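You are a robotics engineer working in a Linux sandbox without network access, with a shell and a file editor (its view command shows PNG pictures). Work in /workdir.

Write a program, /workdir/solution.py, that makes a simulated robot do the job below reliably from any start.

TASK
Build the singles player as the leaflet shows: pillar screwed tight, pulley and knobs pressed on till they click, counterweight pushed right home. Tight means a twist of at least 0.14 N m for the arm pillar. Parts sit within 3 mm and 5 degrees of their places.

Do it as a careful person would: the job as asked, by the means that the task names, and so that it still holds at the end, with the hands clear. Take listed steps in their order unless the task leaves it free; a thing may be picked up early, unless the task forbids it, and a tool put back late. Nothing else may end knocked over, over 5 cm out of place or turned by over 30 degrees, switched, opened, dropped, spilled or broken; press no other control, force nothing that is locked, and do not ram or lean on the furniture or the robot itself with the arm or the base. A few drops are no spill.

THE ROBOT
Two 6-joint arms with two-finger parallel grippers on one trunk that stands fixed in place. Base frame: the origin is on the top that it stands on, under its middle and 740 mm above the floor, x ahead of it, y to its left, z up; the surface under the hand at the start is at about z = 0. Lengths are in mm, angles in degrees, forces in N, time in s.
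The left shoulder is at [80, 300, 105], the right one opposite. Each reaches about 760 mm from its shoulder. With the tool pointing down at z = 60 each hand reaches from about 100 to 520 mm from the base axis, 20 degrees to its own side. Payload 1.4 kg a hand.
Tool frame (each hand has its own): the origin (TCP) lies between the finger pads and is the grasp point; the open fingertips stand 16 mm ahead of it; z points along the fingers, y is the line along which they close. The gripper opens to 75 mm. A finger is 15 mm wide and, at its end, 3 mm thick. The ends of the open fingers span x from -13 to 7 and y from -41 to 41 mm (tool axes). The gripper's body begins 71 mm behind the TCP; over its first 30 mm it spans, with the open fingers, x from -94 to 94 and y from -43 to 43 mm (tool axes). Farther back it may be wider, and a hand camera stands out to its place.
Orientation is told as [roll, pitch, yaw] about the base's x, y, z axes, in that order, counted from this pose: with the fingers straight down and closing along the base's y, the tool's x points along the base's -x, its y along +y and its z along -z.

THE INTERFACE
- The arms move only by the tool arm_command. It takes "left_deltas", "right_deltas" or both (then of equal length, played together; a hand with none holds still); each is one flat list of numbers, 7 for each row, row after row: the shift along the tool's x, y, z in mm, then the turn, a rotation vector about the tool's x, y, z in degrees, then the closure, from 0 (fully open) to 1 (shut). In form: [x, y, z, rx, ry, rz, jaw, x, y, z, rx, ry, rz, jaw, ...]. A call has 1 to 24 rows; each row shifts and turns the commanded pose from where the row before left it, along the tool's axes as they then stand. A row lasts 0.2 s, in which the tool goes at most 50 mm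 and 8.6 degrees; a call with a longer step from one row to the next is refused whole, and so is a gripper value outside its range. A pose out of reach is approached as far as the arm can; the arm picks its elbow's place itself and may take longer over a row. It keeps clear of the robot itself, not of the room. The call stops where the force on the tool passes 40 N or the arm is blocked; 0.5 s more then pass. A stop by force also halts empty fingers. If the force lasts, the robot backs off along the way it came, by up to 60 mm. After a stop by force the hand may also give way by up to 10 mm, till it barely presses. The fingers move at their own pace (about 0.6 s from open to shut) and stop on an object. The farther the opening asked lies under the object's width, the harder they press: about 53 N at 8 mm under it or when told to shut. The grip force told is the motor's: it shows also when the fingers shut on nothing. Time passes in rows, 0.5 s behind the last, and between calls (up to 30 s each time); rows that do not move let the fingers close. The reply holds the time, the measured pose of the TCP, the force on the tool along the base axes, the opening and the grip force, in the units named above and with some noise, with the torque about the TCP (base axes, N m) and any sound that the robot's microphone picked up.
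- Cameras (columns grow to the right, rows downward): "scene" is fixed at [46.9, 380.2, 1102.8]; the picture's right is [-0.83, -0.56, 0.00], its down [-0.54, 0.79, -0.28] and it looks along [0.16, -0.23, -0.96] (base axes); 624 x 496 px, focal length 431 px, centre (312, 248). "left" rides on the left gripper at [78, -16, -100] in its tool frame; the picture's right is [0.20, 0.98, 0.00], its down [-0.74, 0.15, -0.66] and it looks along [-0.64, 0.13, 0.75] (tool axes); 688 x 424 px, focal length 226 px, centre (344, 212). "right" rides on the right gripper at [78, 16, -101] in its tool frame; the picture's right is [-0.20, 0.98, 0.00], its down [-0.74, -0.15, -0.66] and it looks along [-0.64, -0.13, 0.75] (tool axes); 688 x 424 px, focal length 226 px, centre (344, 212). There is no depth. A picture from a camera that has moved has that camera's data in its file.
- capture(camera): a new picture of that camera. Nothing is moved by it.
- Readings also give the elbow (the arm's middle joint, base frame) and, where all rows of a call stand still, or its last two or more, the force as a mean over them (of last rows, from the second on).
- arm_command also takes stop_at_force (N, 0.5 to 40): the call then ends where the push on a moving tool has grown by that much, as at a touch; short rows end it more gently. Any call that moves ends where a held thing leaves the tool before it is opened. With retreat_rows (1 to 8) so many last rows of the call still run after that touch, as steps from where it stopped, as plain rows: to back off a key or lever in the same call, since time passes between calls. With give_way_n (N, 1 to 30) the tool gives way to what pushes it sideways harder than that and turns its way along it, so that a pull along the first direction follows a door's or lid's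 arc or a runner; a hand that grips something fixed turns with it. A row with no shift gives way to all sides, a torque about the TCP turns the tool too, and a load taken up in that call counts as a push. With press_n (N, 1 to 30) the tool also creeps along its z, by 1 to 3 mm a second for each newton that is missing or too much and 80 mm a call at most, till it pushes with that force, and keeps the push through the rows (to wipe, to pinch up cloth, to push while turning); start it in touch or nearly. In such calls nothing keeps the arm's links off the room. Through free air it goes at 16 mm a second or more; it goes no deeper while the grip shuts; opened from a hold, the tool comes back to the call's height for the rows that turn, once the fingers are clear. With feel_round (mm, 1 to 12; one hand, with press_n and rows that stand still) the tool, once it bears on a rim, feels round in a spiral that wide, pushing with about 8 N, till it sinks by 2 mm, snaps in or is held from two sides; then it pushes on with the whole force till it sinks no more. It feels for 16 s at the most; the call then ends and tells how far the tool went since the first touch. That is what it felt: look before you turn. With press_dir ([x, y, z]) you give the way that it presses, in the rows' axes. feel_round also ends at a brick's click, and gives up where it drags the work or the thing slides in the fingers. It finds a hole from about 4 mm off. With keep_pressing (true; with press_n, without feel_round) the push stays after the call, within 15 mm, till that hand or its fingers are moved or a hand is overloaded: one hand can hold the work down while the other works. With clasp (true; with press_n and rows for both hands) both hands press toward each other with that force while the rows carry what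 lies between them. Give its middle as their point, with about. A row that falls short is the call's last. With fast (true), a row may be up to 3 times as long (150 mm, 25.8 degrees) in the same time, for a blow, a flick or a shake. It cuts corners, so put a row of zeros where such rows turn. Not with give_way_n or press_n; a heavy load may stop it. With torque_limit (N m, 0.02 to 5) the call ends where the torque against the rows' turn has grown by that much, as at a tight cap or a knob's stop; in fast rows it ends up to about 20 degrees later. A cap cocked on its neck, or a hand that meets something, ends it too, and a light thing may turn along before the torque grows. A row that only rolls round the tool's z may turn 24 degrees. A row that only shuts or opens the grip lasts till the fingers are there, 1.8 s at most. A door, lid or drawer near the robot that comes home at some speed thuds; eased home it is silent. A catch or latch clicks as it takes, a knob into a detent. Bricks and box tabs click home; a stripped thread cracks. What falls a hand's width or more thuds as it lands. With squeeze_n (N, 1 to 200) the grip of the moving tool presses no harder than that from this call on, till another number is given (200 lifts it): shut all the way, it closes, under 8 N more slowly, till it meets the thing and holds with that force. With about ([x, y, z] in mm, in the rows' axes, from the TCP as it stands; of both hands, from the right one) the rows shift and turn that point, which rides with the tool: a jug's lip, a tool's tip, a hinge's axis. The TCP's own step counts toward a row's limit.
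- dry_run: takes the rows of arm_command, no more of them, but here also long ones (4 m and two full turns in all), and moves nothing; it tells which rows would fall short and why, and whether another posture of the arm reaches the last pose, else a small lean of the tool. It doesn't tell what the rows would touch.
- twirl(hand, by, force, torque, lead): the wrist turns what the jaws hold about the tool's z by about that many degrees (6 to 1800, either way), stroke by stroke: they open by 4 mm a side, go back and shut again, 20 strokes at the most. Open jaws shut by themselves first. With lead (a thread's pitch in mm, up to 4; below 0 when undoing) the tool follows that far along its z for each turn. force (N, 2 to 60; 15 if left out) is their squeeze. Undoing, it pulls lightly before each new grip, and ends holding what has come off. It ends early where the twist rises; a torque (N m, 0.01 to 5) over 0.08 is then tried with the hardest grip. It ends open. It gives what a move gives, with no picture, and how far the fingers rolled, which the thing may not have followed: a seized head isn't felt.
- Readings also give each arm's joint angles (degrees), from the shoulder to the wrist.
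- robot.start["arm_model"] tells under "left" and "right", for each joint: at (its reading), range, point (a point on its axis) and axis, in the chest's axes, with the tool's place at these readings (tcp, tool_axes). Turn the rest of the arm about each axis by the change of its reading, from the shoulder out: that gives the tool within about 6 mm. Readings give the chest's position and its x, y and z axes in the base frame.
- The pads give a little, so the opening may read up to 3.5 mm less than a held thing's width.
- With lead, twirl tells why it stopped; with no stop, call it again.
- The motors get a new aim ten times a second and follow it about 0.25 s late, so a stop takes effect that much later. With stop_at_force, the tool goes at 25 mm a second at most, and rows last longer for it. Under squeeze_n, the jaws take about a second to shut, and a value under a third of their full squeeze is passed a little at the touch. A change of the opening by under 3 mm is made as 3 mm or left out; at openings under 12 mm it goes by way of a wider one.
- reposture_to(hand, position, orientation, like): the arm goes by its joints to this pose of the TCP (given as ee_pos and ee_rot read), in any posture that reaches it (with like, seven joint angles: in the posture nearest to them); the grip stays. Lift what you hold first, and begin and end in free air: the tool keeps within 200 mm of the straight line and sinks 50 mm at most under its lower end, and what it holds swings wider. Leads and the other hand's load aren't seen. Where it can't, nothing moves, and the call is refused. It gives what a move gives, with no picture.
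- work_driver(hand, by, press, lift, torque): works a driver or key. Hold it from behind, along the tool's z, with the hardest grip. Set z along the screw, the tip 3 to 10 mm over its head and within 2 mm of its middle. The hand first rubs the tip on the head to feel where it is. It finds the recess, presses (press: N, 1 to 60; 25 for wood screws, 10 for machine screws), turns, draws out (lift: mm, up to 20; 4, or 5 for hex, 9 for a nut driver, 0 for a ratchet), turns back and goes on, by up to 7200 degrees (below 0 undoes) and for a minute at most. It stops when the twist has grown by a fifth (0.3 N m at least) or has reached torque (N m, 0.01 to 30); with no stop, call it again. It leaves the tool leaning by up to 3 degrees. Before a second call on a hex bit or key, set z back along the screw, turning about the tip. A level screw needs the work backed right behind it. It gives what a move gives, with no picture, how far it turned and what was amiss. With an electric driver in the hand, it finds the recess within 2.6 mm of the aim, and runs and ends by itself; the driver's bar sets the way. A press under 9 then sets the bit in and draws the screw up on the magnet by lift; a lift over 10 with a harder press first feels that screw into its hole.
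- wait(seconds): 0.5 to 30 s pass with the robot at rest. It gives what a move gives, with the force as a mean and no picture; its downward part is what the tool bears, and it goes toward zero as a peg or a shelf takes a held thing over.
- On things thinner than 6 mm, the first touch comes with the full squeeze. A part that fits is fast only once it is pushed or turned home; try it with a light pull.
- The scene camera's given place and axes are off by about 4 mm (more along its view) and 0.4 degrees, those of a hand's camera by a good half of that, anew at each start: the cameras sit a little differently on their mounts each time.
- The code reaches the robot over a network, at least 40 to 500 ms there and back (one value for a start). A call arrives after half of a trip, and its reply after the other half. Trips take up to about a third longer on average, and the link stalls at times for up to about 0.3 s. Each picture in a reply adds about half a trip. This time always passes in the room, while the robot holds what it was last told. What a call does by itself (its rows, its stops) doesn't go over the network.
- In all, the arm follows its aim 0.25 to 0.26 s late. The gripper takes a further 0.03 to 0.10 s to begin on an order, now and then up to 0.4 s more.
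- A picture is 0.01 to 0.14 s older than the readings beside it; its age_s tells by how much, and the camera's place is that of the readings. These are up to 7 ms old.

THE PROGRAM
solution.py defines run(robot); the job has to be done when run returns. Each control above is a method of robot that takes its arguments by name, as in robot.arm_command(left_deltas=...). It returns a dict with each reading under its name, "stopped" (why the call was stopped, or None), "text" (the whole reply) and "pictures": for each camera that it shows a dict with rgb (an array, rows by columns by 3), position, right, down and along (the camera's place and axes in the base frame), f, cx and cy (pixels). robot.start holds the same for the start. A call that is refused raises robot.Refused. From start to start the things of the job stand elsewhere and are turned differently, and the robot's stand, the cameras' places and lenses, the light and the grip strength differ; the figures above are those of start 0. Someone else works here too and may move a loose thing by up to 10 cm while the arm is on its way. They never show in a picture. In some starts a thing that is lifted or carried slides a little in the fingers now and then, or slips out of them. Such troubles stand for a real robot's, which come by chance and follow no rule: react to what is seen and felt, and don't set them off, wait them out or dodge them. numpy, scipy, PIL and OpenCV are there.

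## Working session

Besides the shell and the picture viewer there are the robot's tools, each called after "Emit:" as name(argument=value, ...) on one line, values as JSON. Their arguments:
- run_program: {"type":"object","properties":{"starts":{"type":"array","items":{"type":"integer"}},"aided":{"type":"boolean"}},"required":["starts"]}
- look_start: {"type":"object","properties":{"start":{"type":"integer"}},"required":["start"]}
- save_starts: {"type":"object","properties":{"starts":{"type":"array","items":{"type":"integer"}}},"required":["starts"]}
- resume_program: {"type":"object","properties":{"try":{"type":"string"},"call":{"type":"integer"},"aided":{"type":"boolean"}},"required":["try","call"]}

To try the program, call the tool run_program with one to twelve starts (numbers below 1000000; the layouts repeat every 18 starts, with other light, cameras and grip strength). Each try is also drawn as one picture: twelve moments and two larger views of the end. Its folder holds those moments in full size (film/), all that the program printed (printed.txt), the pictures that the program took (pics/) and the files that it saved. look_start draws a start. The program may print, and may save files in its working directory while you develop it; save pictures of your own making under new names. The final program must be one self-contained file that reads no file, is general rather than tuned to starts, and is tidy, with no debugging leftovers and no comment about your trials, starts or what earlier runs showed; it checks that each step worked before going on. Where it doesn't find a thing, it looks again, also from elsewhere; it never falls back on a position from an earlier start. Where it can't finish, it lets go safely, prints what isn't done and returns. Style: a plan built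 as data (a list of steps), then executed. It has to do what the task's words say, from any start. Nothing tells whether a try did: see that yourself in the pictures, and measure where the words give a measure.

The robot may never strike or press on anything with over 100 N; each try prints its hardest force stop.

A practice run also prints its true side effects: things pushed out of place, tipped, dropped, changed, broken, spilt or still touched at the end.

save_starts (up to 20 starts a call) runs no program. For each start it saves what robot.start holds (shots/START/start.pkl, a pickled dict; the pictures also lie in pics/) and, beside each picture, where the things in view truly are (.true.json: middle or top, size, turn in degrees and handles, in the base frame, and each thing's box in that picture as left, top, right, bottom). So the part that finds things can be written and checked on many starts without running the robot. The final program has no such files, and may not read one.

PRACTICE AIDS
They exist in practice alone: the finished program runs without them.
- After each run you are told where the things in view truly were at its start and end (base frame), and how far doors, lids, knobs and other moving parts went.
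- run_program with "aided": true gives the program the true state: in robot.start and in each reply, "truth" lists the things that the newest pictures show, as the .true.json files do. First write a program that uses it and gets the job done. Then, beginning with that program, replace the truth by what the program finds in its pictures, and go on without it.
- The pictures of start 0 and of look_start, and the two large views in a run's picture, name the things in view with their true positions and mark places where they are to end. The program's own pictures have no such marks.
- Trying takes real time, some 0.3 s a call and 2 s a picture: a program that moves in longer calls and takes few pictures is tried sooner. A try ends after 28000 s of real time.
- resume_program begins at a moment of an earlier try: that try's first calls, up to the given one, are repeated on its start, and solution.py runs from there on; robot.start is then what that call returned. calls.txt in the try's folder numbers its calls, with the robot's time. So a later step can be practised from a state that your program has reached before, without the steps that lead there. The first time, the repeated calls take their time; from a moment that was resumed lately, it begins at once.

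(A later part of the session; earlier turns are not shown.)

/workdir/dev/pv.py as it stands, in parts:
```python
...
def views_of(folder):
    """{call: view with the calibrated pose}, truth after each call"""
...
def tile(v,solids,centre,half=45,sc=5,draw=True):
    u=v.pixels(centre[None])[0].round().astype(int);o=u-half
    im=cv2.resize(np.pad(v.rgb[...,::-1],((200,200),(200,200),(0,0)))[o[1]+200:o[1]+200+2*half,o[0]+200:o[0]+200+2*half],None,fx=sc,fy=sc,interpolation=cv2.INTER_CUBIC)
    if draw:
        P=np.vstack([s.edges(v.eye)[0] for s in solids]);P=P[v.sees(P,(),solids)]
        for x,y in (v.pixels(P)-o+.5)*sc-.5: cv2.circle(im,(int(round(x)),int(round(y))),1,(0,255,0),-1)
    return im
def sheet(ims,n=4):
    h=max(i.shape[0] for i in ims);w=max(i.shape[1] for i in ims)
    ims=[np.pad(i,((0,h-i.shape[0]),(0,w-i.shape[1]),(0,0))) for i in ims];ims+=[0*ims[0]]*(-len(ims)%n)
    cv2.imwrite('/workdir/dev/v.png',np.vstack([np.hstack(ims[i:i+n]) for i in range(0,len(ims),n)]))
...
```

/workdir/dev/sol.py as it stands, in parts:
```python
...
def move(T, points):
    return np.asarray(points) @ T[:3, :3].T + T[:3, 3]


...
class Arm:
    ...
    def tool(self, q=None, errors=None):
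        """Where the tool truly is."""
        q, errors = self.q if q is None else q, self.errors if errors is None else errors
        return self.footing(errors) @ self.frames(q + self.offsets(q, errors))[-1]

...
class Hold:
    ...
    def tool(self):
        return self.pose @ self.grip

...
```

```bash
cd /workdir; for s in 36 37 42 38; do echo "=== $s"; awk '/checkpoint.*built 7/{f=1} /checkpoint.*built 8/{f=0} f' runs/020_start$s/log.txt | cut -c1-230 | head -48; done
```

```text
=== 36
== checkpoint 450: built 7
[450 t748] plan arm rest right final cost [0.1 0.1] q [ 17.  31.  82.  64.  78. -74.] [ 56.  34.  67.  66.  83. -33.]
[455 t762] study rest merit [0.84 0.75] change [ 1.9 -0.7  0.   0.   0.  -2.7] at [ 452. -183.   28.] 0  TRUE [450.0, -185.0, 32.0] yaw -90.0 tilt 0
[460 t767] grasp right lean 15 width -0.6 miss [ 0.1  0.1  0.5 -0.1  0.7  0.1]
[462 t769]   held sup 0.76 81 slid [-6.7 -0.3  0.8 -0.4 16.1  0.3] 
[464 t772]   held sup 0.65 91 slid [-4.3  0.1 -2.7 -0.4 13.4  0.2]  TRUE rel[-3.4 -1.  25.8] yaw -90.0 tilt 1
[464 t772]   seat sup [0.82] [-0.2 -0.2 -0.3  0.   0.   0. ]
    [469] creep 16.2 False short 20.0 lateral [-0.2  0.5  0.1] rot [ 0.2  0.4 -0.2]
[470 t777]   held sup 0.71 88 slid [-4.2  0.1 -3.  -0.2 13.4  0.7]  TRUE rel[-0.4 -1.  15.8] yaw -89.0 tilt 14
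[470 t777]   seat sup [0.79] [ 0.2  1.   0.3 -0.1  0.2 -0.1]
    [476] creep 9.2 False short 18.6 lateral [0.  0.4 0. ] rot [ 0.6  0.8 -0.4]
   [478] arm_command press_n=8 feel_round=9 : the right tool went since the first touch: [0.8, 1.5, 0.3]
    [481] push 4 short 14.0 miss [ -7.2  -0.1 -11.2   0.   -0.1   0.2] f [ 2.  2. 11.] 
[481 t804] enter 14.0 of 11.7
[484 t806]   held sup 0.72 85 slid [-5.6 -0.5 -0.9 -1.1 15.1  0.9]  TRUE rel[-1.4  0.  16.8] yaw -89.0 tilt 14
[484 t806]   seat sup [0.81] [ 0.5  1.6  0.4 -0.1  0.  -0.1]
    [486] creep 16.2 True short 16.4 lateral [ 0.7  0.3 -0.4] rot [-0.3  0.3  0.2]
[487 t808]   held sup 0.74 90 slid [-5.   0.5  0.4  0.5 24.3  3.1]  TRUE rel[ 1.6  0.  13.8] yaw -89.0 tilt 15
[487 t808]   seat sup [0.79] [ 0.5  1.3  0.3 -0.1  0.1 -0.2]
    [496] creep 9.2 False short 11.2 lateral [ 0.2  0.1 -0.2] rot [-1.1  2.3  0.2]
   [498] arm_command press_n=8 feel_round=9 : the right tool went since the first touch: [-3.5, -0.6, -0.4]
    [501] push 4 short 9.9 miss [-4.6  1.2 -8.2 -0.1 -1.  -0.2] f [-5. -4.  4.] 
[501 t837] enter 9.9 of 11.7
[504 t840]   held sup 0.7 86 slid [-4.4  1.2  0.8  2.1 31.2  2.5]  TRUE rel[ 3.6  0.  14.8] yaw -87.0 tilt 26
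[504 t840]   seat sup [0.78] [-0.4  1.6  1.   0.   0.1 -0.2]
    [509] creep 16.2 True short 15.7 lateral [ 0.6  0.  -0.6] rot [-0.2 -0.8  0.2]
[510 t844]   held sup 0.68 99 slid [-0.6 -0.4  1.2  0.   0.   0. ]  TRUE rel[-1.4  3.  15.8] yaw -88.0 tilt 33
[510 t844]   seat sup [0.79] [-0.1  1.4  0.4 -0.1  0.1 -0.2]
    [516] creep 9.2 False short 10.8 lateral [-0.9 -1.   0.2] rot [ 3.9 -7.6 -0.3]
   [518] arm_command press_n=8 feel_round=9 : the right tool went since the first touch: [1.0, 2.2, 0.0]
    [521] push 4 short 10.6 miss [-7.4 -4.2 -8.3  0.5 -0.9 -0.2] f [-1. -3.  4.] 
[521 t872] enter 10.6 of 11.7
[524 t874]   held sup 0.79 74 slid [-11.2  -1.1   6.9  -1.4  24.3   0.3]  TRUE rel[-2.4  7.  19.8] yaw -91.0 tilt 1
[524 t874]   seat sup [0.82] [-1.   0.1 -0.2  0.   0.   0.1]
    [528] creep 16.2 True short 15.3 lateral [ 0.4  0.8 -0.3] rot [ 0.  -0.2  0. ]
[529 t879]   held sup 0.71 75 slid [-9.1 -1.1  5.9 -2.3 32.9  1.8]  TRUE rel[ 8.6 -4.  14.8] yaw -90.0 tilt 25
[529 t879]   seat sup [0.77] [-0.5  1.4  0.4  0.   0.1 -0.3]
    [536] creep 9.2 True short 9.8 lateral [ 0.3 -0.5 -0.3] rot [-0.2  2.3 -0.1]
    [538] push 4 short 6.2 miss [-4.2  0.  -4.1 -0.3 -0.6  0.2] f [ 1. -2. 10.] 
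   [540] arm_command press_n=8 feel_round=9 : the right tool went since the first touch: [-1.0, -4.0, -3.9]
    [542] push 4 short 4.1 miss [-1.   0.1 -5.  -0.5 -1.4 -0.2] f [-1. -6.  2.] 
[542 t907] enter 4.1 of 11.7
    [545] push 12 short 3.8 miss [ 0.9  1.4 -4.2 -0.3 -0.7  0. ] f [ 0. -6. 14.] 
[549 t915]   seat sup [0.81] [-0.6  1.7  0.8  0.   0.1 -0.1]
[549 t915] check rest merit [0.27 0.31] GONE fast False  TRUE [340.0, -6.0, 14.0] yaw 133.0 tilt 90 plinth [341.0, 161.0] -90.0
[549 t915] TROUBLE arm rest the arm rest is not in its place
[565 t958] find arm rest 5 0.79 [344.  -3.  14.] 90  TRUE [340.0, -6.0, 14.0] yaw 133.0 tilt 90
[1339 t958] TROUBLE arm rest there is no way to bring the arm rest to its seat
=== 37
== checkpoint 563: built 7
[563 t750] plan arm rest left final cost [0.4 0.2] q [ 40.  53.  46.  58.  65. -44.] [ 10.  12. 103.  35.  98.  19.]
[566 t758] study rest merit [0.8  0.71] change [-1.9  0.3  0.   0.   0.  -0.8] at [450. -89.  28.] 0  TRUE [450.0, -85.0, 32.0] yaw -90.0 tilt 0
[569 t762] grasp left lean 30 width -0.6 miss [-0.1 -1.3  0.6  0.2  0.2 -0.1]
[571 t763]   held sup 0.71 92 slid [-1.1  0.9 -0.7  0.   0.   0. ] 
[573 t769]   held sup 0.67 94 slid [-0.5  0.7 -0.7  0.   0.   0. ]  TRUE rel[-2.6 -0.5 24.8] yaw 10.0 tilt 1
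[573 t769]   seat sup [0.74] [-0.2  1.9  0.5  0.1 -0.3  0.2]
    [578] creep 16.2 True short 16.5 lateral [ 0.2  0.1 -0.1] rot [-0.5 -0.3 -0.7]
[579 t773]   held sup 0.68 95 slid [-1.2  1.1 -0.3  0.   0.   0. ]  TRUE rel[-2.4  0.5 17.8] yaw 11.0 tilt 1
[579 t773]   seat sup [0.71] [-0.8  0.5  0.   0.1 -0.1  0. ]
    [587] creep 9.2 True short 9.6 lateral [-0.6 -0.6  0.3] rot [0.1 0.7 0. ]
    [590] push 4 short -1.2 miss [-0.9  1.1  2.4  0.  -0.5  0. ] f [ 2. -1.  8.] 
[590 t784] enter -1.2 of 11.7
[594 t787]   seat sup [0.74] [-0.6  1.3  0.3  0.1 -0.3 -0.1]
[594 t787] check rest merit [0.54 0.63] [0.3 0.8 7.9 1.9 1.  3.2] fast False  TRUE rel[-0.6 -0.8 -0.2] yaw 10.0 tilt 0 plinth [360.0, 252.0] 10.0
[596 t790]   seat sup [0.74] [-0.3  1.2 -0.3  0.  -0.2  0. ]
[596 t790] check rest merit [0.53 0.57] [-0.3 -0.2  7.9  1.   2.2  1.8] fast False  TRUE rel[-0.6 -0.8 -0.2] yaw 10.0 tilt 0 plinth [360.0, 252.0] 10.0
[599 t793] grasp left lean 13 width -0.3 miss [-0.3  0.5 -0.4  0.1  0.  -0.3]
    [602] push 12 short 8.2 miss [ 0.2 -1.1 -6.5  0.2 -0.4 -0.1] f [ 3. -1. 18.] 
[605 t799]   held sup 0.7 109 slid [-1.3  0.1  3.5  0.9  9.8 -1.1]  TRUE rel[-0.6 -0.8 13.8] yaw 10.0 tilt 3
[605 t799]   seat sup [0.74] [-0.5 -0.3  0.   0.  -0.3 -0.1]
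    [609] creep 16.2 True short 16.4 lateral [-0.3 -1.2  0.1] rot [ 0.  -0.2  0.1]
[610 t803]   held sup 0.68 105 slid [ 0.5  0.  -0.4  0.   0.   0. ]  TRUE rel[ 0.4 -1.  11.8] yaw 8.0 tilt 12
[610 t803]   seat sup [0.72] [-0.8 -0.2 -0.4  0.1 -0.2 -0.2]
    [614] creep 9.2 False short 19.4 lateral [-1.3  0.3  0.4] rot [ 0.5 -4.8  0.1]
   [616] arm_command press_n=8 feel_round=9 : the left tool went since the first touch: [1.4, 1.6, 0.3]
    [619] push 4 short 19.7 miss [-10.7  -1.1 -16.9   0.5  -0.7  -0.1] f [-4.  1.  6.] 
[619 t828] enter 19.7 of 11.7
[622 t830]   held sup 0.67 86 slid [-4.4  1.3  5.   0.   0.   0. ]  TRUE rel[ 6.5 -1.1 11.8] yaw 10.0 tilt 3
[622 t830]   seat sup [0.7] [-0.5 -0.8 -0.7  0.2 -0.1 -0.1]
    [628] creep 16.2 False short 17.0 lateral [-0.5  0.8  0.1] rot [ 0.2 -0.6 -0.4]
[629 t836]   held sup 0.62 87 slid [-4.7  1.3  5.2  0.   0.   0. ]  TRUE rel[-5.9 -1.9 12.8] yaw 10.0 tilt 3
[629 t836]   seat sup [0.72] [-0.3 -0.2 -0.6  0.1 -0.2 -0.1]
    [632] creep 9.2 False short 16.6 lateral [-0.3 -0.1  0.1] rot [ 0.2 -0.9 -0.3]
   [634] arm_command press_n=8 feel_round=9 : the left tool went since the first touch: [5.4, 2.5, -13.5] | stopped in row 3 (left hand): it sank and bears again, or is held from two sides; the commanded pose is now the measured o
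    [637] push 4 short 3.2 miss [-6.2  0.6 -0.9  0.3  0.1 -0.1] f [ 3. -1.  9.] 
[637 t855] enter 3.2 of 11.7
    [640] push 12 short 3.0 miss [-5.5  0.   0.   0.1 -0.1  0.1] f [ 2.  0. 12.] 
[644 t862]   seat sup [0.74] [-0.4 -1.1 -0.2  0.2 -0.3 -0.1]
[644 t862] check rest merit [0.53 0.6 ] [ 0.1  1.1 10.2  2.4 -0.1  2.6] fast False  TRUE rel[-0.6 -0.8 -0.2] yaw 9.0 tilt 0 plinth [360.0, 252.0] 10.0
[646 t864]   seat sup [0.75] [ 0.4  0.8  0.2 -0.1 -0.4  0.1]
[646 t864] check rest merit [0.52 0.56] [-0.7 -0.2  8.4  0.9  1.9  1.7] fast False  TRUE rel[-0.6 -0.8 -0.2] yaw 9.0 tilt 0 plinth [360.0, 252.0] 10.0
[653 t870] grasp left lean 14 width -0.3 miss [ 0.4  0.4 -0.1  0.3 -0.1 -0.2]
    [656] push 12 short 8.1 miss [ 1.4 -1.7 -6.8  0.2 -0.4 -0.1] f [ 1. -1. 16.] 
[659 t876]   held sup 0.7 85 slid [-6.2  1.4  6.7  0.   0.   0. ]  TRUE rel[ 0.4 -1.  15.8] yaw 11.0 tilt 3
[659 t876]   seat sup [0.74] [-0.2 -1.   0.5  0.1 -0.3 -0.1]
    [661] creep 16.2 True short 15.7 lateral [ 1.   0.  -0.3] rot [-0.1  0.5  0.3]
[662 t879]   held sup 0.68 85 slid [-5.8  1.3  6.3  0.   0.   0. ]  TRUE rel[-7.8 -1.6 11.8] yaw 10.0 tilt 1
=== 42
== checkpoint 540: built 7
[540 t788] plan arm rest right final cost [0.1 0.2] q [  0.  25.  91.  60. 116.  86.] [ 41.  43.  54.  62. 107.  35.]
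[544 t799] study rest merit [0.87 0.8 ] change [-0.5  1.5  0.   0.   0.  -4. ] at [ 450. -336.   28.] 0  TRUE [450.0, -335.0, 32.0] yaw -90.0 tilt 0
[548 t804] grasp right lean 23 width -0.5 miss [ 0.2  0.2  0.4  0.  -0.5  0.2]
[550 t806]   held sup 0.78 99 slid [-4.7  1.5 -6.4  2.4 19.7  1.7] 
[552 t810]   held sup 0.68 118 slid [-1.2  1.5 -9.3  2.4 19.8  2. ]  TRUE rel[ 0.7  3.5 26.8] yaw 1.0 tilt 1
[552 t810]   seat sup [0.77] [-0.8  0.5 -0.5  0.1 -0.3  0.3]
    [558] creep 16.2 False short 18.4 lateral [0.  0.9 0.1] rot [ 0.9 -1.   0.2]
[559 t816]   held sup 0.69 64 slid [-5.5 -0.3 -5.9  0.   0.   0. ]  TRUE rel[ 9.6  1.1 12.8] yaw 3.0 tilt 21
[559 t816]   seat sup [0.75] [-0.5  0.   0.1  0.  -0.3 -0.2]
    [566] creep 9.2 False short 18.1 lateral [0.  0.1 0. ] rot [-3.3 -5.9  0.2]
   [568] arm_command press_n=8 feel_round=9 : the right tool went since the first touch: [2.6, 0.4, -0.2]
    [571] push 4 short 17.6 miss [-11.3   1.  -13.7  -0.4  -0.7   0. ] f [-4. -3.  4.] 
[571 t844] enter 17.6 of 11.7
[574 t846]   held sup 0.67 58 slid [-5.9 -0.5 -5.3  0.   0.   0. ]  TRUE rel[ 1.6  1.4 14.8] yaw 2.0 tilt 1
[574 t846]   seat sup [0.75] [ 1.  -1.8 -0.5 -0.1 -0.4 -0.2]
    [585] creep 16.2 False short 19.4 lateral [ 0.3 -0.5 -0.1] rot [0.  0.1 0. ]
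[586 t856]   held sup 0.72 68 slid [-3.9  0.  -8.6  0.   0.   0. ]  TRUE rel[-2.5 -1.4 12.8] yaw 1.0 tilt 0
[586 t856]   seat sup [0.73] [ 0.3 -0.1 -0.8 -0.1 -0.4 -0.2]
    [595] creep 9.2 True short 9.6 lateral [-0.1 -0.2  0.1] rot [-0.2 -0.2  0.1]
    [597] push 4 short 8.5 miss [-2.9 -0.7 -7.4 -0.5 -0.5  0. ] f [2. 3. 9.] 
   [599] arm_command press_n=8 feel_round=9 : the right tool went since the first touch: [1.0, 0.3, -0.1]
    [602] push 4 short 8.6 miss [-2.8  1.1 -7.6 -0.5  0.  -0.1] f [2. 3. 9.] 
[602 t888] enter 8.6 of 11.7
[605 t890]   held sup 0.68 56 slid [-8.2 -1.3 -3.3  0.   0.   0. ]  TRUE rel[ 0.6  1.5 13.8] yaw 2.0 tilt 1
[605 t890]   seat sup [0.75] [-0.2  0.7 -0.6 -0.1 -0.4  0.1]
    [613] creep 16.2 False short 17.8 lateral [-1.   0.   0.4] rot [-0.2  0.4  0.1]
[614 t897]   held sup 0.7 74 slid [-4.3  0.2 -7.9 -0.1  5.   0.1]  TRUE rel[-6.3  3.7 11.8] yaw 2.0 tilt 0
[614 t897]   seat sup [0.76] [-0.1  0.  -0.5 -0.1 -0.3 -0.2]
    [619] creep 9.2 True short 8.8 lateral [-0.1 -0.7  0. ] rot [ 1.6  3.5 -0.3]
    [621] push 4 short 8.4 miss [-0.8 -0.7 -8.3 -0.7 -0.2  0. ] f [2. 1. 8.] 
   [623] arm_command press_n=8 feel_round=9 : the right tool went since the first touch: [1.5, -0.1, -0.6]
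    [626] push 4 short 7.0 miss [-3.4 -2.4 -5.5 -0.2 -0.3  0.3] f [3. 2. 9.] 
[626 t926] enter 7.0 of 11.7
[629 t929]   held sup 0.69 55 slid [-6.7 -0.9 -7.   0.   0.   0. ]  TRUE rel[-1.5 -0.5  9.8] yaw 2.0 tilt 1
[629 t929]   seat sup [0.74] [ 1.7 -1.6 -0.2 -0.2 -0.4 -0.3]
    [640] creep 16.2 False short 19.3 lateral [-0.1 -0.2  0.1] rot [-0.4  0.9  0.1]
[641 t938]   held sup 0.72 60 slid [-4.7 -0.5 -9.9  0.   0.   0. ]  TRUE rel[-4.5 -1.4 11.8] yaw 2.0 tilt 5
[641 t938]   seat sup [0.74] [ 0.9 -0.8 -0.7 -0.1 -0.4 -0.3]
    [644] creep 9.2 False short 21.9 lateral [-0.1  0.2  0. ] rot [-0.6  0.2  0.2]
   [646] arm_command press_n=8 feel_round=9 : the right tool went since the first touch: [2.3, 0.3, -11.2] | stopped in row 3 (right hand): it sank and bears again, or is held from two sides; the commanded pose is now the measured
    [649] push 4 short 9.6 miss [-5.8  0.5 -7.3 -0.5 -0.5  0.1] f [ 2.  3. 10.] 
[649 t951] enter 9.6 of 11.7
[652 t954]   held sup 0.68 52 slid [-7.2 -0.6 -6.9  0.   0.   0. ]  TRUE rel[ 0.5 -0.5  7.8] yaw 2.0 tilt 4
[652 t954]   seat sup [0.75] [ 1.3 -1.3 -0.4 -0.2 -0.4 -0.1]
    [660] creep 16.2 False short 19.0 lateral [-0.2 -0.1  0.1] rot [0.1 0.5 0.1]
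[661 t961]   held sup 0.73 55 slid [-6.1 -0.9 -8.4  0.   0.   0. ]  TRUE rel[-2.5 -1.4 11.8] yaw 2.0 tilt 5
[661 t961]   seat sup [0.73] [ 0.2  0.5 -1.  -0.1 -0.3 -0.2]
=== 38
== checkpoint 766: built 7
[772 t1138] plan arm rest right final cost [0. 0.] q [-33.  36.  75.  63.  86. -33.] [  2. -12. 124.  61.  90.   2.]
[774 t1148] study rest merit [0.71 0.67] change [-3.   1.   0.   0.   0.  -1.6] at [ 401. -536.   28.] 0  TRUE [400.0, -535.0, 32.0] yaw -90.0 tilt 0
[779 t1156] grasp right lean 8 width -0.7 miss [0.3 0.  1.  0.  0.6 0. ]
[781 t1158]   held sup 0.81 69 slid [-4.  -1.3  4.4 -0.1  0.   0. ] 
[783 t1163]   held sup 0.68 71 slid [-3.3 -1.3  3.5  0.   0.   0. ]  TRUE rel[ 0.6 -1.  24.8] yaw -90.0 tilt 2
[783 t1163]   seat sup [0.72] [ 0.6 -0.6 -0.5 -0.3 -0.1  0. ]
    [787] creep 16.2 True short 15.3 lateral [-0.9  0.2  0.1] rot [0.1 0.5 0. ]
[788 t1169]   held sup 0.7 71 slid [-3.1 -1.3  3.2  0.   0.   0. ]  TRUE rel[-0.4 -2.  17.8] yaw -90.0 tilt 1
[788 t1169]   seat sup [0.7] [ 0.5 -0.6 -0.5 -0.2 -0.2  0. ]
    [792] creep 9.2 True short 9.1 lateral [-0.4 -0.4  0. ] rot [ 0.1  2.8 -0.2]
    [794] push 4 short 9.4 miss [ 0.1 -0.9 -8.8  0.  -0.3  0.3] f [ 0.  1. 17.] 
   [796] arm_command press_n=8 feel_round=9 : the right tool went since the first touch: [1.7, -1.4, 0.0]
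    [799] push 4 short 9.2 miss [-0.3 -0.5 -8.6  0.1 -0.3  0. ] f [-3. -1. 15.] 
[799 t1202] enter 9.2 of 11.7
[802 t1205]   held sup 0.67 68 slid [-1.6 -0.9  1.   0.   0.   0. ]  TRUE rel[-0.4 -4.  21.8] yaw -90.0 tilt 1
[802 t1205]   seat sup [0.71] [ 0.2 -0.5 -0.2 -0.2 -0.1  0.1]
    [806] creep 16.2 True short 14.9 lateral [-0.3  0.   0. ] rot [ 0.2  1.5 -0.2]
[807 t1212]   held sup 0.72 68 slid [-2.8 -1.2  2.8  0.   0.   0. ]  TRUE rel[-0.4 -1.  15.8] yaw -90.0 tilt 0
[807 t1212]   seat sup [0.71] [ 0.7 -0.9 -0.6 -0.3  0.   0.1]
    [810] creep 9.2 True short 9.7 lateral [-0.3  0.4  0. ] rot [ 0.4  2.1 -0.1]
    [812] push 4 short 10.0 miss [-0.4 -0.2 -9.4  0.2 -0.2  0. ] f [-1.  0. 18.] 
   [814] arm_command press_n=8 feel_round=9 : the right tool went since the first touch: [1.8, -1.4, 0.0]
    [817] push 4 short 9.9 miss [-0.5 -0.4 -9.3  0.  -0.3 -0.1] f [-2. -1. 15.] 
[817 t1243] enter 9.9 of 11.7
[820 t1247]   held sup 0.68 68 slid [-1.6 -0.9  1.   0.   0.   0. ]  TRUE rel[-0.4 -4.  20.8] yaw -90.0 tilt 1
[820 t1247]   seat sup [0.71] [ 0.5 -0.6 -0.3 -0.3 -0.1  0.1]
    [822] creep 16.2 True short 15.4 lateral [0.4 0.1 0. ] rot [0.  1.4 0.2]
[823 t1250]   held sup 0.71 69 slid [-2.8 -1.2  2.7  0.   0.   0. ]  TRUE rel[-1.4 -1.  16.8] yaw -90.0 tilt 0
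[823 t1250]   seat sup [0.71] [ 0.9 -0.3 -0.7 -0.3  0.   0. ]
    [826] creep 9.2 False short 14.5 lateral [-0.8 -0.1  0.1] rot [ 0.1  1.4 -0.3]
   [828] arm_command press_n=8 feel_round=9 : the right tool went since the first touch: [1.3, -1.1, 0.4]
    [830] push 4 short -1.9 miss [-0.8  0.1  2.1  0.   0.3  0.1] f [ 1. -1.  6.] 
[830 t1278] enter -1.9 of 11.7
[834 t1283]   seat sup [0.73] [ 0.8 -0.4 -0.1 -0.2 -0.3  0.1]
[834 t1283] check rest merit [0.66 0.56] [-0.2  0.4 -1.7  0.   0.2 -1.5] fast False  TRUE rel[-0.4  0.  -0.2] yaw -90.0 tilt 0 plinth [290.0, -190.0] -90.0
```

```bash
cd /workdir; cat dev/ds.py dev/de.py dev/de4.py dev/dims.py; ls dev/ds | head -50
```

```text
"""replays a try with the solution it ran with and stores the close pictures"""
import sys,os,pickle,importlib.util
os.makedirs('/tmp/ds',exist_ok=True)
sol,runs=sys.argv[1],sys.argv[2:]
for run in runs:
    os.chdir('/tmp/ds')
    spec=importlib.util.spec_from_file_location('solx',sol);S=importlib.util.module_from_spec(spec);sys.modules['solx']=S;spec.loader.exec_module(S)
    S.say=lambda *a,**k:None;S.print=lambda *a,**k:None
    R=S.Replay('/workdir/runs/'+run);out=[]
    def rec(c,kind,view,part,**k):
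        out.append(dict(kind=kind,n=c.robot.n,part=part.name,arm=view.arm.name,q=view.q,width=view.width,rgb=view.rgb,names=view.names,T=view.T,f=view.focal,centre=view.centre,tool=view.arm.tool(view.q),errors=view.arm.errors,mount=view.arm.mount,
           plinth=c.plinth,mat=c.mat,leaflet=c.leaflet,loose={p.name:X for p,X in c.loose.items()},built=[s.part.name for s in c.built],truth=dict(c.robot.truth),taken=c.taken and (c.taken.grip,c.taken.pose),held=c.held and c.held.grip,**k))
    i0,s0,st0=S.Builder.inspect,S.Builder.sight_seat,S.Finder.study
    def insp(c,view,part,screens=()):
        rec(c,'both' if screens else 'held',view,part);r=i0(c,view,part,screens);out[-1]['est']=r.pose;return r
    def seat(c,view,step,screens):
        if not c.held: rec(c,'check',view,step.part)
        r=s0(c,view,step,screens);out[-1]['seat']=r;return r
    def study(c,view,part):
        rec(c,'study',view,part);st0(c,view,part);out[-1]['est']=c.loose[part]
    S.Builder.inspect,S.Builder.sight_seat,S.Finder.study=insp,seat,study
    try: S.run(R)
    except BaseException as e: print(run,'ended',repr(e)[:80],R.i,len(R.log))
    pickle.dump(out,open(f'/workdir/dev/ds/{run}.pkl','wb'));print(run,len(out))
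from pv import *
import pickle,glob
ARM={}
def load_ds(pattern='*'):
    class F: start=pickle.load(open('/workdir/shots/0/start.pkl','rb'));Refused=Exception
    out=[]
    for f in sorted(glob.glob(f'/workdir/dev/ds/{pattern}.pkl')):
        for r in pickle.load(open(f,'rb')):
            arm=Arm(F,r['arm']);arm.errors,arm.mount,arm.q,arm.width=r['errors'],r['mount'],r['q'],r['width']
            v=View(dict(rgb=r['rgb'],position=[0,0,0],right=[1,0,0],down=[0,1,0],along=[0,0,1],f=r['f'],cx=r['centre'][0]+.5,cy=r['centre'][1]+.5),r['names'])
            v.arm,v.q,v.width,v.beside=arm,r['q'],r['width'],[];arm.aim_view(v)
            r['view'],r['run'],r['P']=v,f.split('/')[-1][:-4],next(p for p in PARTS if p.name==r['part']);r['step']=PLAN[PARTS.index(r['P'])]
            r['assembly']=[s for st in PLAN if st.part.name in r['built'] for s in placed(st.part.solids,r['plinth']@st.seat)]
            out.append(r)
    return out
def true_rel(r):
    T=r['truth'];t=T[r['part']];p=T['walnut plinth'];P=shift(*p['centre'][:2],PLINTH_TOP)@rz(p['yaw']);seat=P@r['step'].seat;D=dots_of(r['P'].solids)
    return (np.array(t['centre'])-move(seat,(D.min(0)+D.max(0))/2))@seat[:3,:3]
def est_rel(r,X,seat):
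    D=dots_of(r['P'].solids);m=(D.min(0)+D.max(0))/2
    return (move(X,m)-move(seat,m))@seat[:3,:3]
if __name__=='__main__':
    D=load_ds()
    for i,r in enumerate(D):
        if r['kind']=='both' and 'seat' in r:
            end=[x for x in D[i:] if x['run']==r['run'] and x['part']==r['part'] and x['kind']=='check']
            ref=true_rel(end[-1])*(1,1,0) if end else 0
            e=est_rel(r,r['est'],r['seat'])-(true_rel(r)-ref);e=r['seat'][:3,:3]@e
            T=r['tool'];fx=unit(T[:3,0]*(1,1,0));fy=np.cross(UP,fx)
            print(r['run'][-2:],r['n'],r['part'][-7:],'err x,y,z',np.array([e@fx,e@fy,e[2]]).round(1),'slid',untwist(inv(T)@r['est']@r['taken'][0])[:3].round(1))
from de import *
D=load_ds()
def rep(name,label,solids):
    E=[];S=[];Z=[];C=[]
    for i,r in enumerate(D):
        if r['part']!=name: continue
        v=r['view']
        if r['kind']=='both' and 'seat' in r:
            end=[x for x in D[i:] if x['run']==r['run'] and x['part']==r['part'] and x['kind']=='check']
            ref=true_rel(end[-1])*(1,1,0) if end else 0
            f=fit([v],solids,r['est'],(6,2,6,.1,.1,.1),r['tool'],screens=placed(PLINTH,r['plinth'])+r['assembly'],rounds=FINE)
            e=r['seat'][:3,:3]@(est_rel(r,f.pose,r['seat'])-(true_rel(r)-ref));T=r['tool'];fx=unit(T[:3,0]*(1,1,0))
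            E.append((e@fx,e[2]));S.append(f.support)
        if r['kind']=='study' and 'est' in r and abs(r['est'][2,2])>.99:
            f=fit([v],solids,r['est'],(9,9,9,.05,.05,.1),rounds=FINE);z=r['P'].lowest(f.pose);Z.append((z-8*(z>4),f.support))
        if r['kind']=='check' and 'seat' in r:
            X=r['seat']@shift(z=true_rel(r)[2]);f=fit([v],solids,X,(.8,.8,4,1,1,3),X,rounds=FINE,screens=placed(PLINTH[:1]+placed(r['assembly'],inv(r['plinth'])),r['seat']@inv(r['step'].seat)));C.append((*untwist(inv(X)@f.pose)[:3],f.support))
    print(name[-7:],label,'held',np.mean(E,0),np.std(E,0),round(np.mean(S),2),'| study z',np.array(Z)[:,0].round(1),np.array(Z)[:,1].mean().round(2),'| check',np.mean(C,0))
if __name__=='__main__':
  for p in PARTS[:7]: rep(p.name,'now',p.solids)
  for c in (.6,1,1.4): rep('motor pulley',f'top {c}',[Lathe([(8,0),(8,16-c),(8-c,16)],[(3.3,0)])])
  for c in (.6,1,1.4): rep('brass bearing',f'top {c}',[Lathe([(14,0),(14,10-c),(14-c,10)],[(4.2,0),(4.2,10)])])
from de import *
from scipy.optimize import minimize
D=load_ds()
MODELS={
'brass bearing':(lambda r,c,b,c0:[Lathe([(r-c0,0),(r,c0),(r,10-c),(r-c,10)],[(b,0),(b,10)])],[14,.6,4.2,.5]),
'platter hub':(lambda r,r2,c,b,h:[rod(r,0,h,marks=[(4,0)]),Lathe([(r2,h),(r2,20-c),(r2-c,20)],[(b,20)])],[26,15.1,1.5,3.7,10]),
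'motor pulley':(lambda r,c,cz,h:[Lathe([(r,0),(r,h-cz),(r-c,h)],[(3.3,0)])],[8,.9,.9,16]),
'idler wheel':(lambda r,b,h:[rod(r,0,h,marks=[(b,0),(b,h)])],[17,3.4,17]),
'singles adapter':(lambda r,h1,r2,h,b:[Lathe([(r,0),(r,h1),(r2,h)],[(b,h),(3.7,0)])],[18.5,9.7,15,14,3.5]),
'arm pillar':(lambda r,z0,h,c,top,rt:[Lathe([(r,z0),(r,h-c),(r-c,h)],[(4.5,z0)]),Lathe([(3,h),(3,top-3+rt),(rt,top)])],[13,0,30,.8,54,1.8]),
}
def samples(name):
    out=[]
    for r in D:
        if r['part']!=name or 'seat' not in r or r['kind'] not in('both','check'): continue
        rel=true_rel(r);P=r['seat']@inv(r['step'].seat);scr=placed(PLINTH[:1]+placed(r['assembly'],inv(r['plinth'])),P)
        if r['kind']=='check': X=r['seat']@shift(z=rel[2]-.5*(name=='idler wheel'));sp=(.5,.5,.15,.5,.5,1)
        else:
            X=r['est'];ray=unit(r['P'].middle(X)-r['view'].eye);X=shift(*ray*(rel[2]-.5*(name=='idler wheel')-est_rel(r,X,r['seat'])[2])/(ray@r['seat'][:3,2]))@X;sp=(2,2,.4,.7,.7,1)
        out.append((r['view'],X,sp,scr))
    return out[::1+len(out)//16]
for name in sys.argv[1:]:
    name=next(n for n in MODELS if name in n);make,x0=MODELS[name];S=samples(name)
    def cost(x):
        so=make(*x);return -np.mean([fit([v],so,X,sp,shift(*X[:3,3]),(1,.7,.5),scr).support for v,X,sp,scr in S])
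    x=np.array(x0,float);best=c0=cost(x)
    for step in (.4,.2,.2,.1):
        for k in range(len(x)):
            for s in (step,-step):
                while True:
                    y=x.copy();y[k]+=s
                    try: c=cost(y)
                    except Exception: break
                    if c<best-3e-4: x,best=y,c
                    else: break
    print(name,len(S),x0,'->',x.round(2),round(-c0,3),round(-best,3),flush=True)
017_start27.pkl
017_start28.pkl
017_start29.pkl
017_start30.pkl
017_start31.pkl
017_start32.pkl
017_start33.pkl
017_start34.pkl
017_start35.pkl
```

```bash
cd /workdir/dev; cat > r1.py <<'E'
from pv import *
ims=[]
for run,ns in (('020_start36',(455,462,464,470)),('020_start37',(566,571,579,594)),('020_start42',(544,550,552,559))):
    c,get,out,d=views_of(run)
    for n in ns:
        v=get(n);T=v.arm.tool(v.q)
        ims.append(tile(v,[],move(T,(0,0,22 if n not in (455,566,544,594) else 50)),half=60,sc=4,draw=False))
sheet(ims)
E
python3 r1.py
```

```text
(no output)
```

View /workdir/dev/v.png

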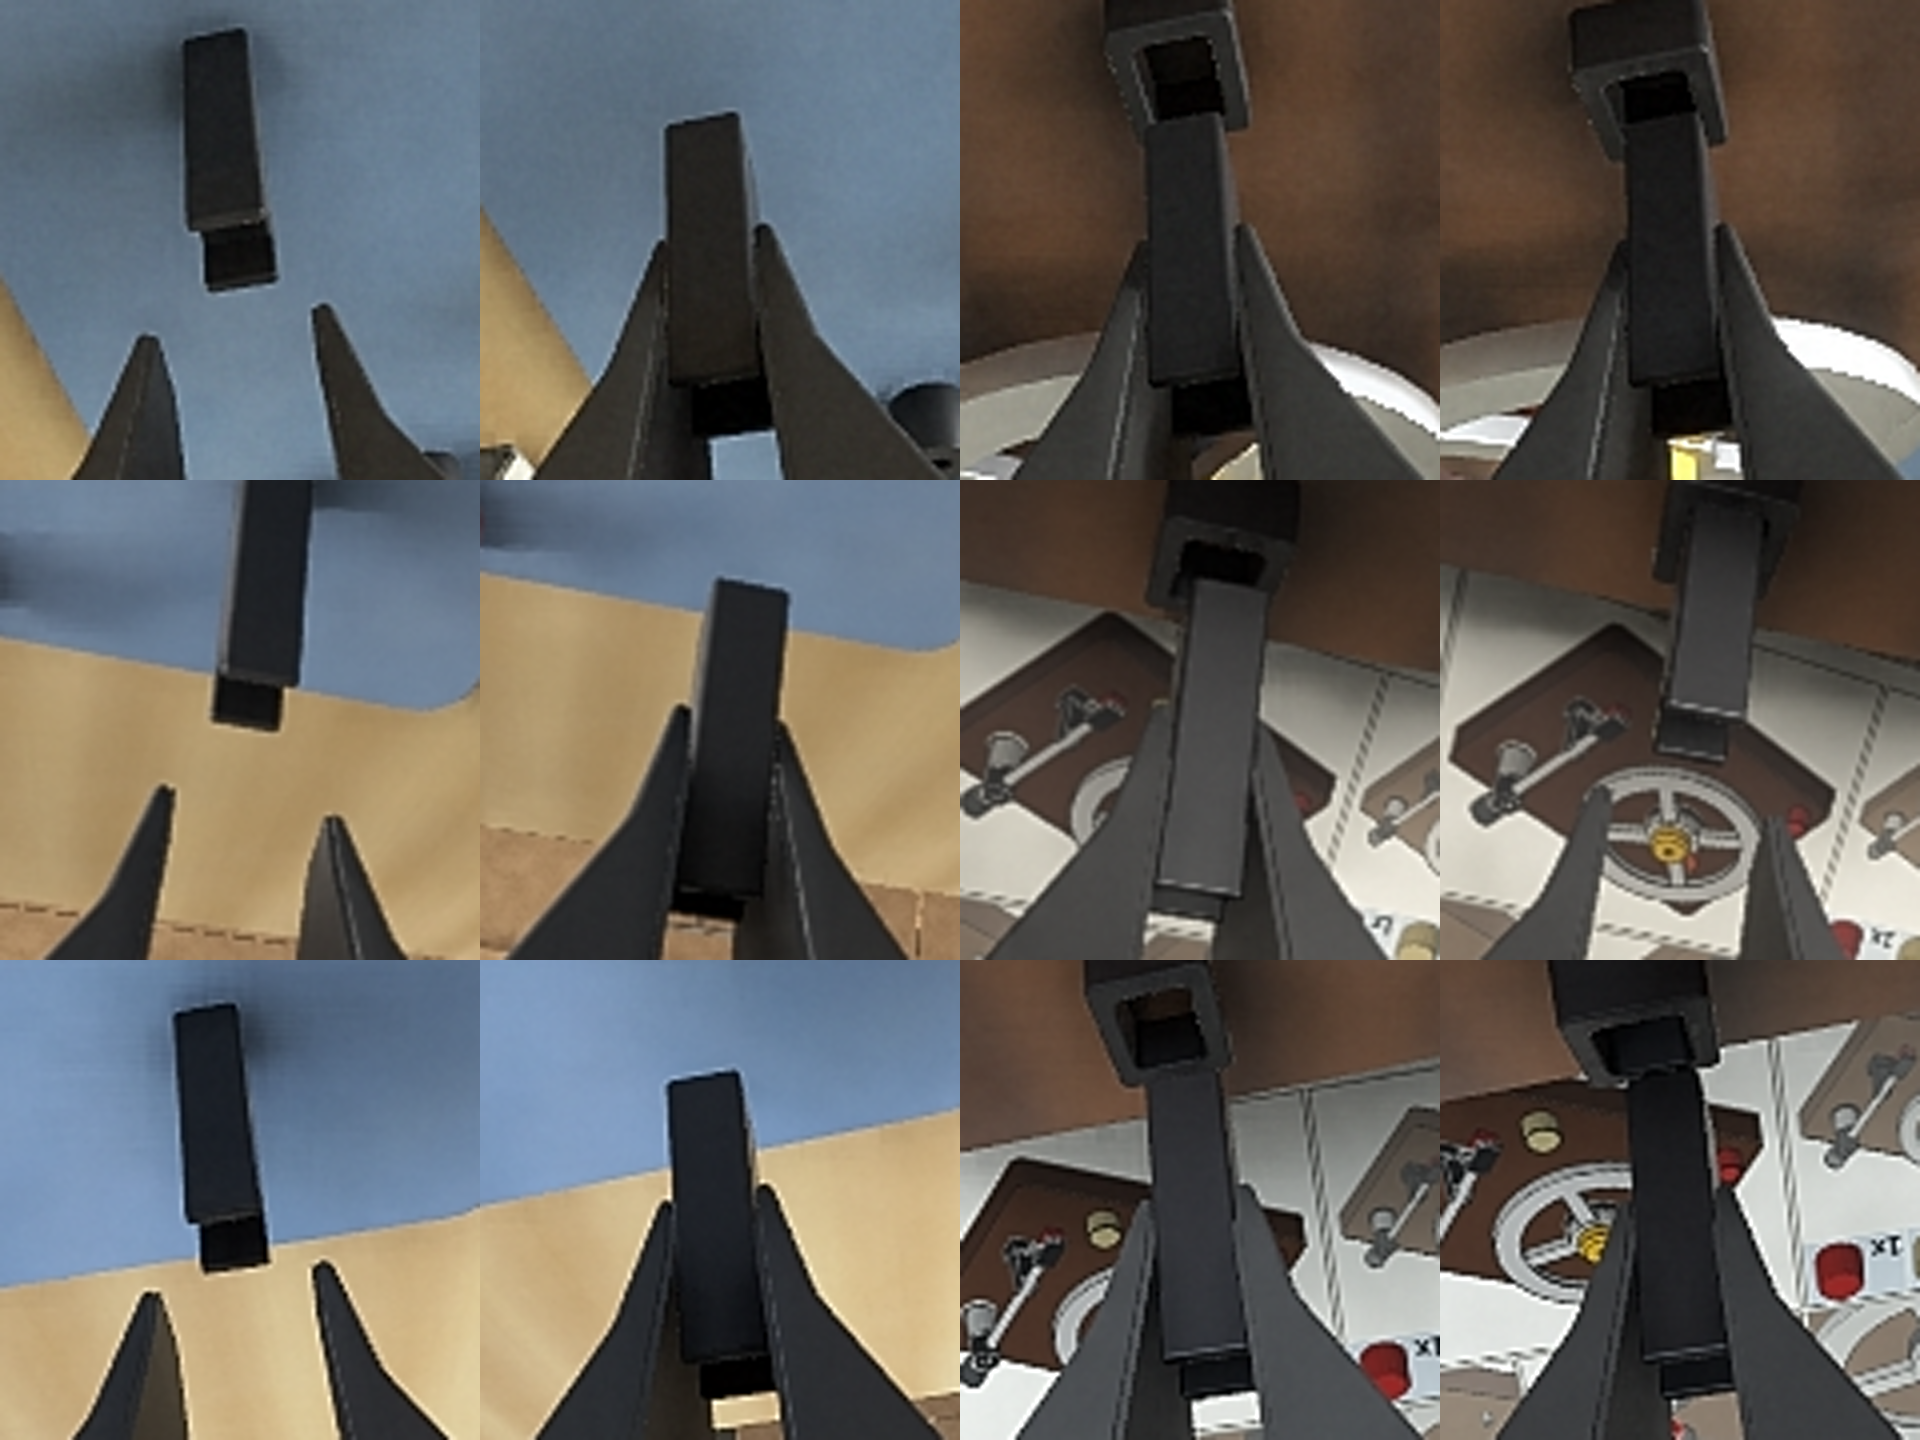

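```bash
cd /workdir/dev; rm -f ds/017*; (python3 ds.py /workdir/runs/020_start36/solution.py 020_start36 020_start37 020_start38 020_start42 020_start44 > /tmp/a.txt 2>&1 &  python3 ds.py /workdir/runs/020_start36/solution.py 020_start41 020_start43 020_start40 020_start45 > /tmp/b.txt 2>&1 &) ; sleep 1; ls /workdir/runs/020_start36 | head; du -sh /workdir/runs/020*; df -h /workdir | tail -1
```

```text
calls.txt
data.pkl
film
film.png
log.txt
pics
printed.txt
solution.py
61M	/workdir/runs/020_start36
62M	/workdir/runs/020_start37
51M	/workdir/runs/020_start38
184M	/workdir/runs/020_start40
69M	/workdir/runs/020_start41
77M	/workdir/runs/020_start42
74M	/workdir/runs/020_start43
119M	/workdir/runs/020_start44
49M	/workdir/runs/020_start45
/dev/vda        252G  3.2G   79G   4% /
```

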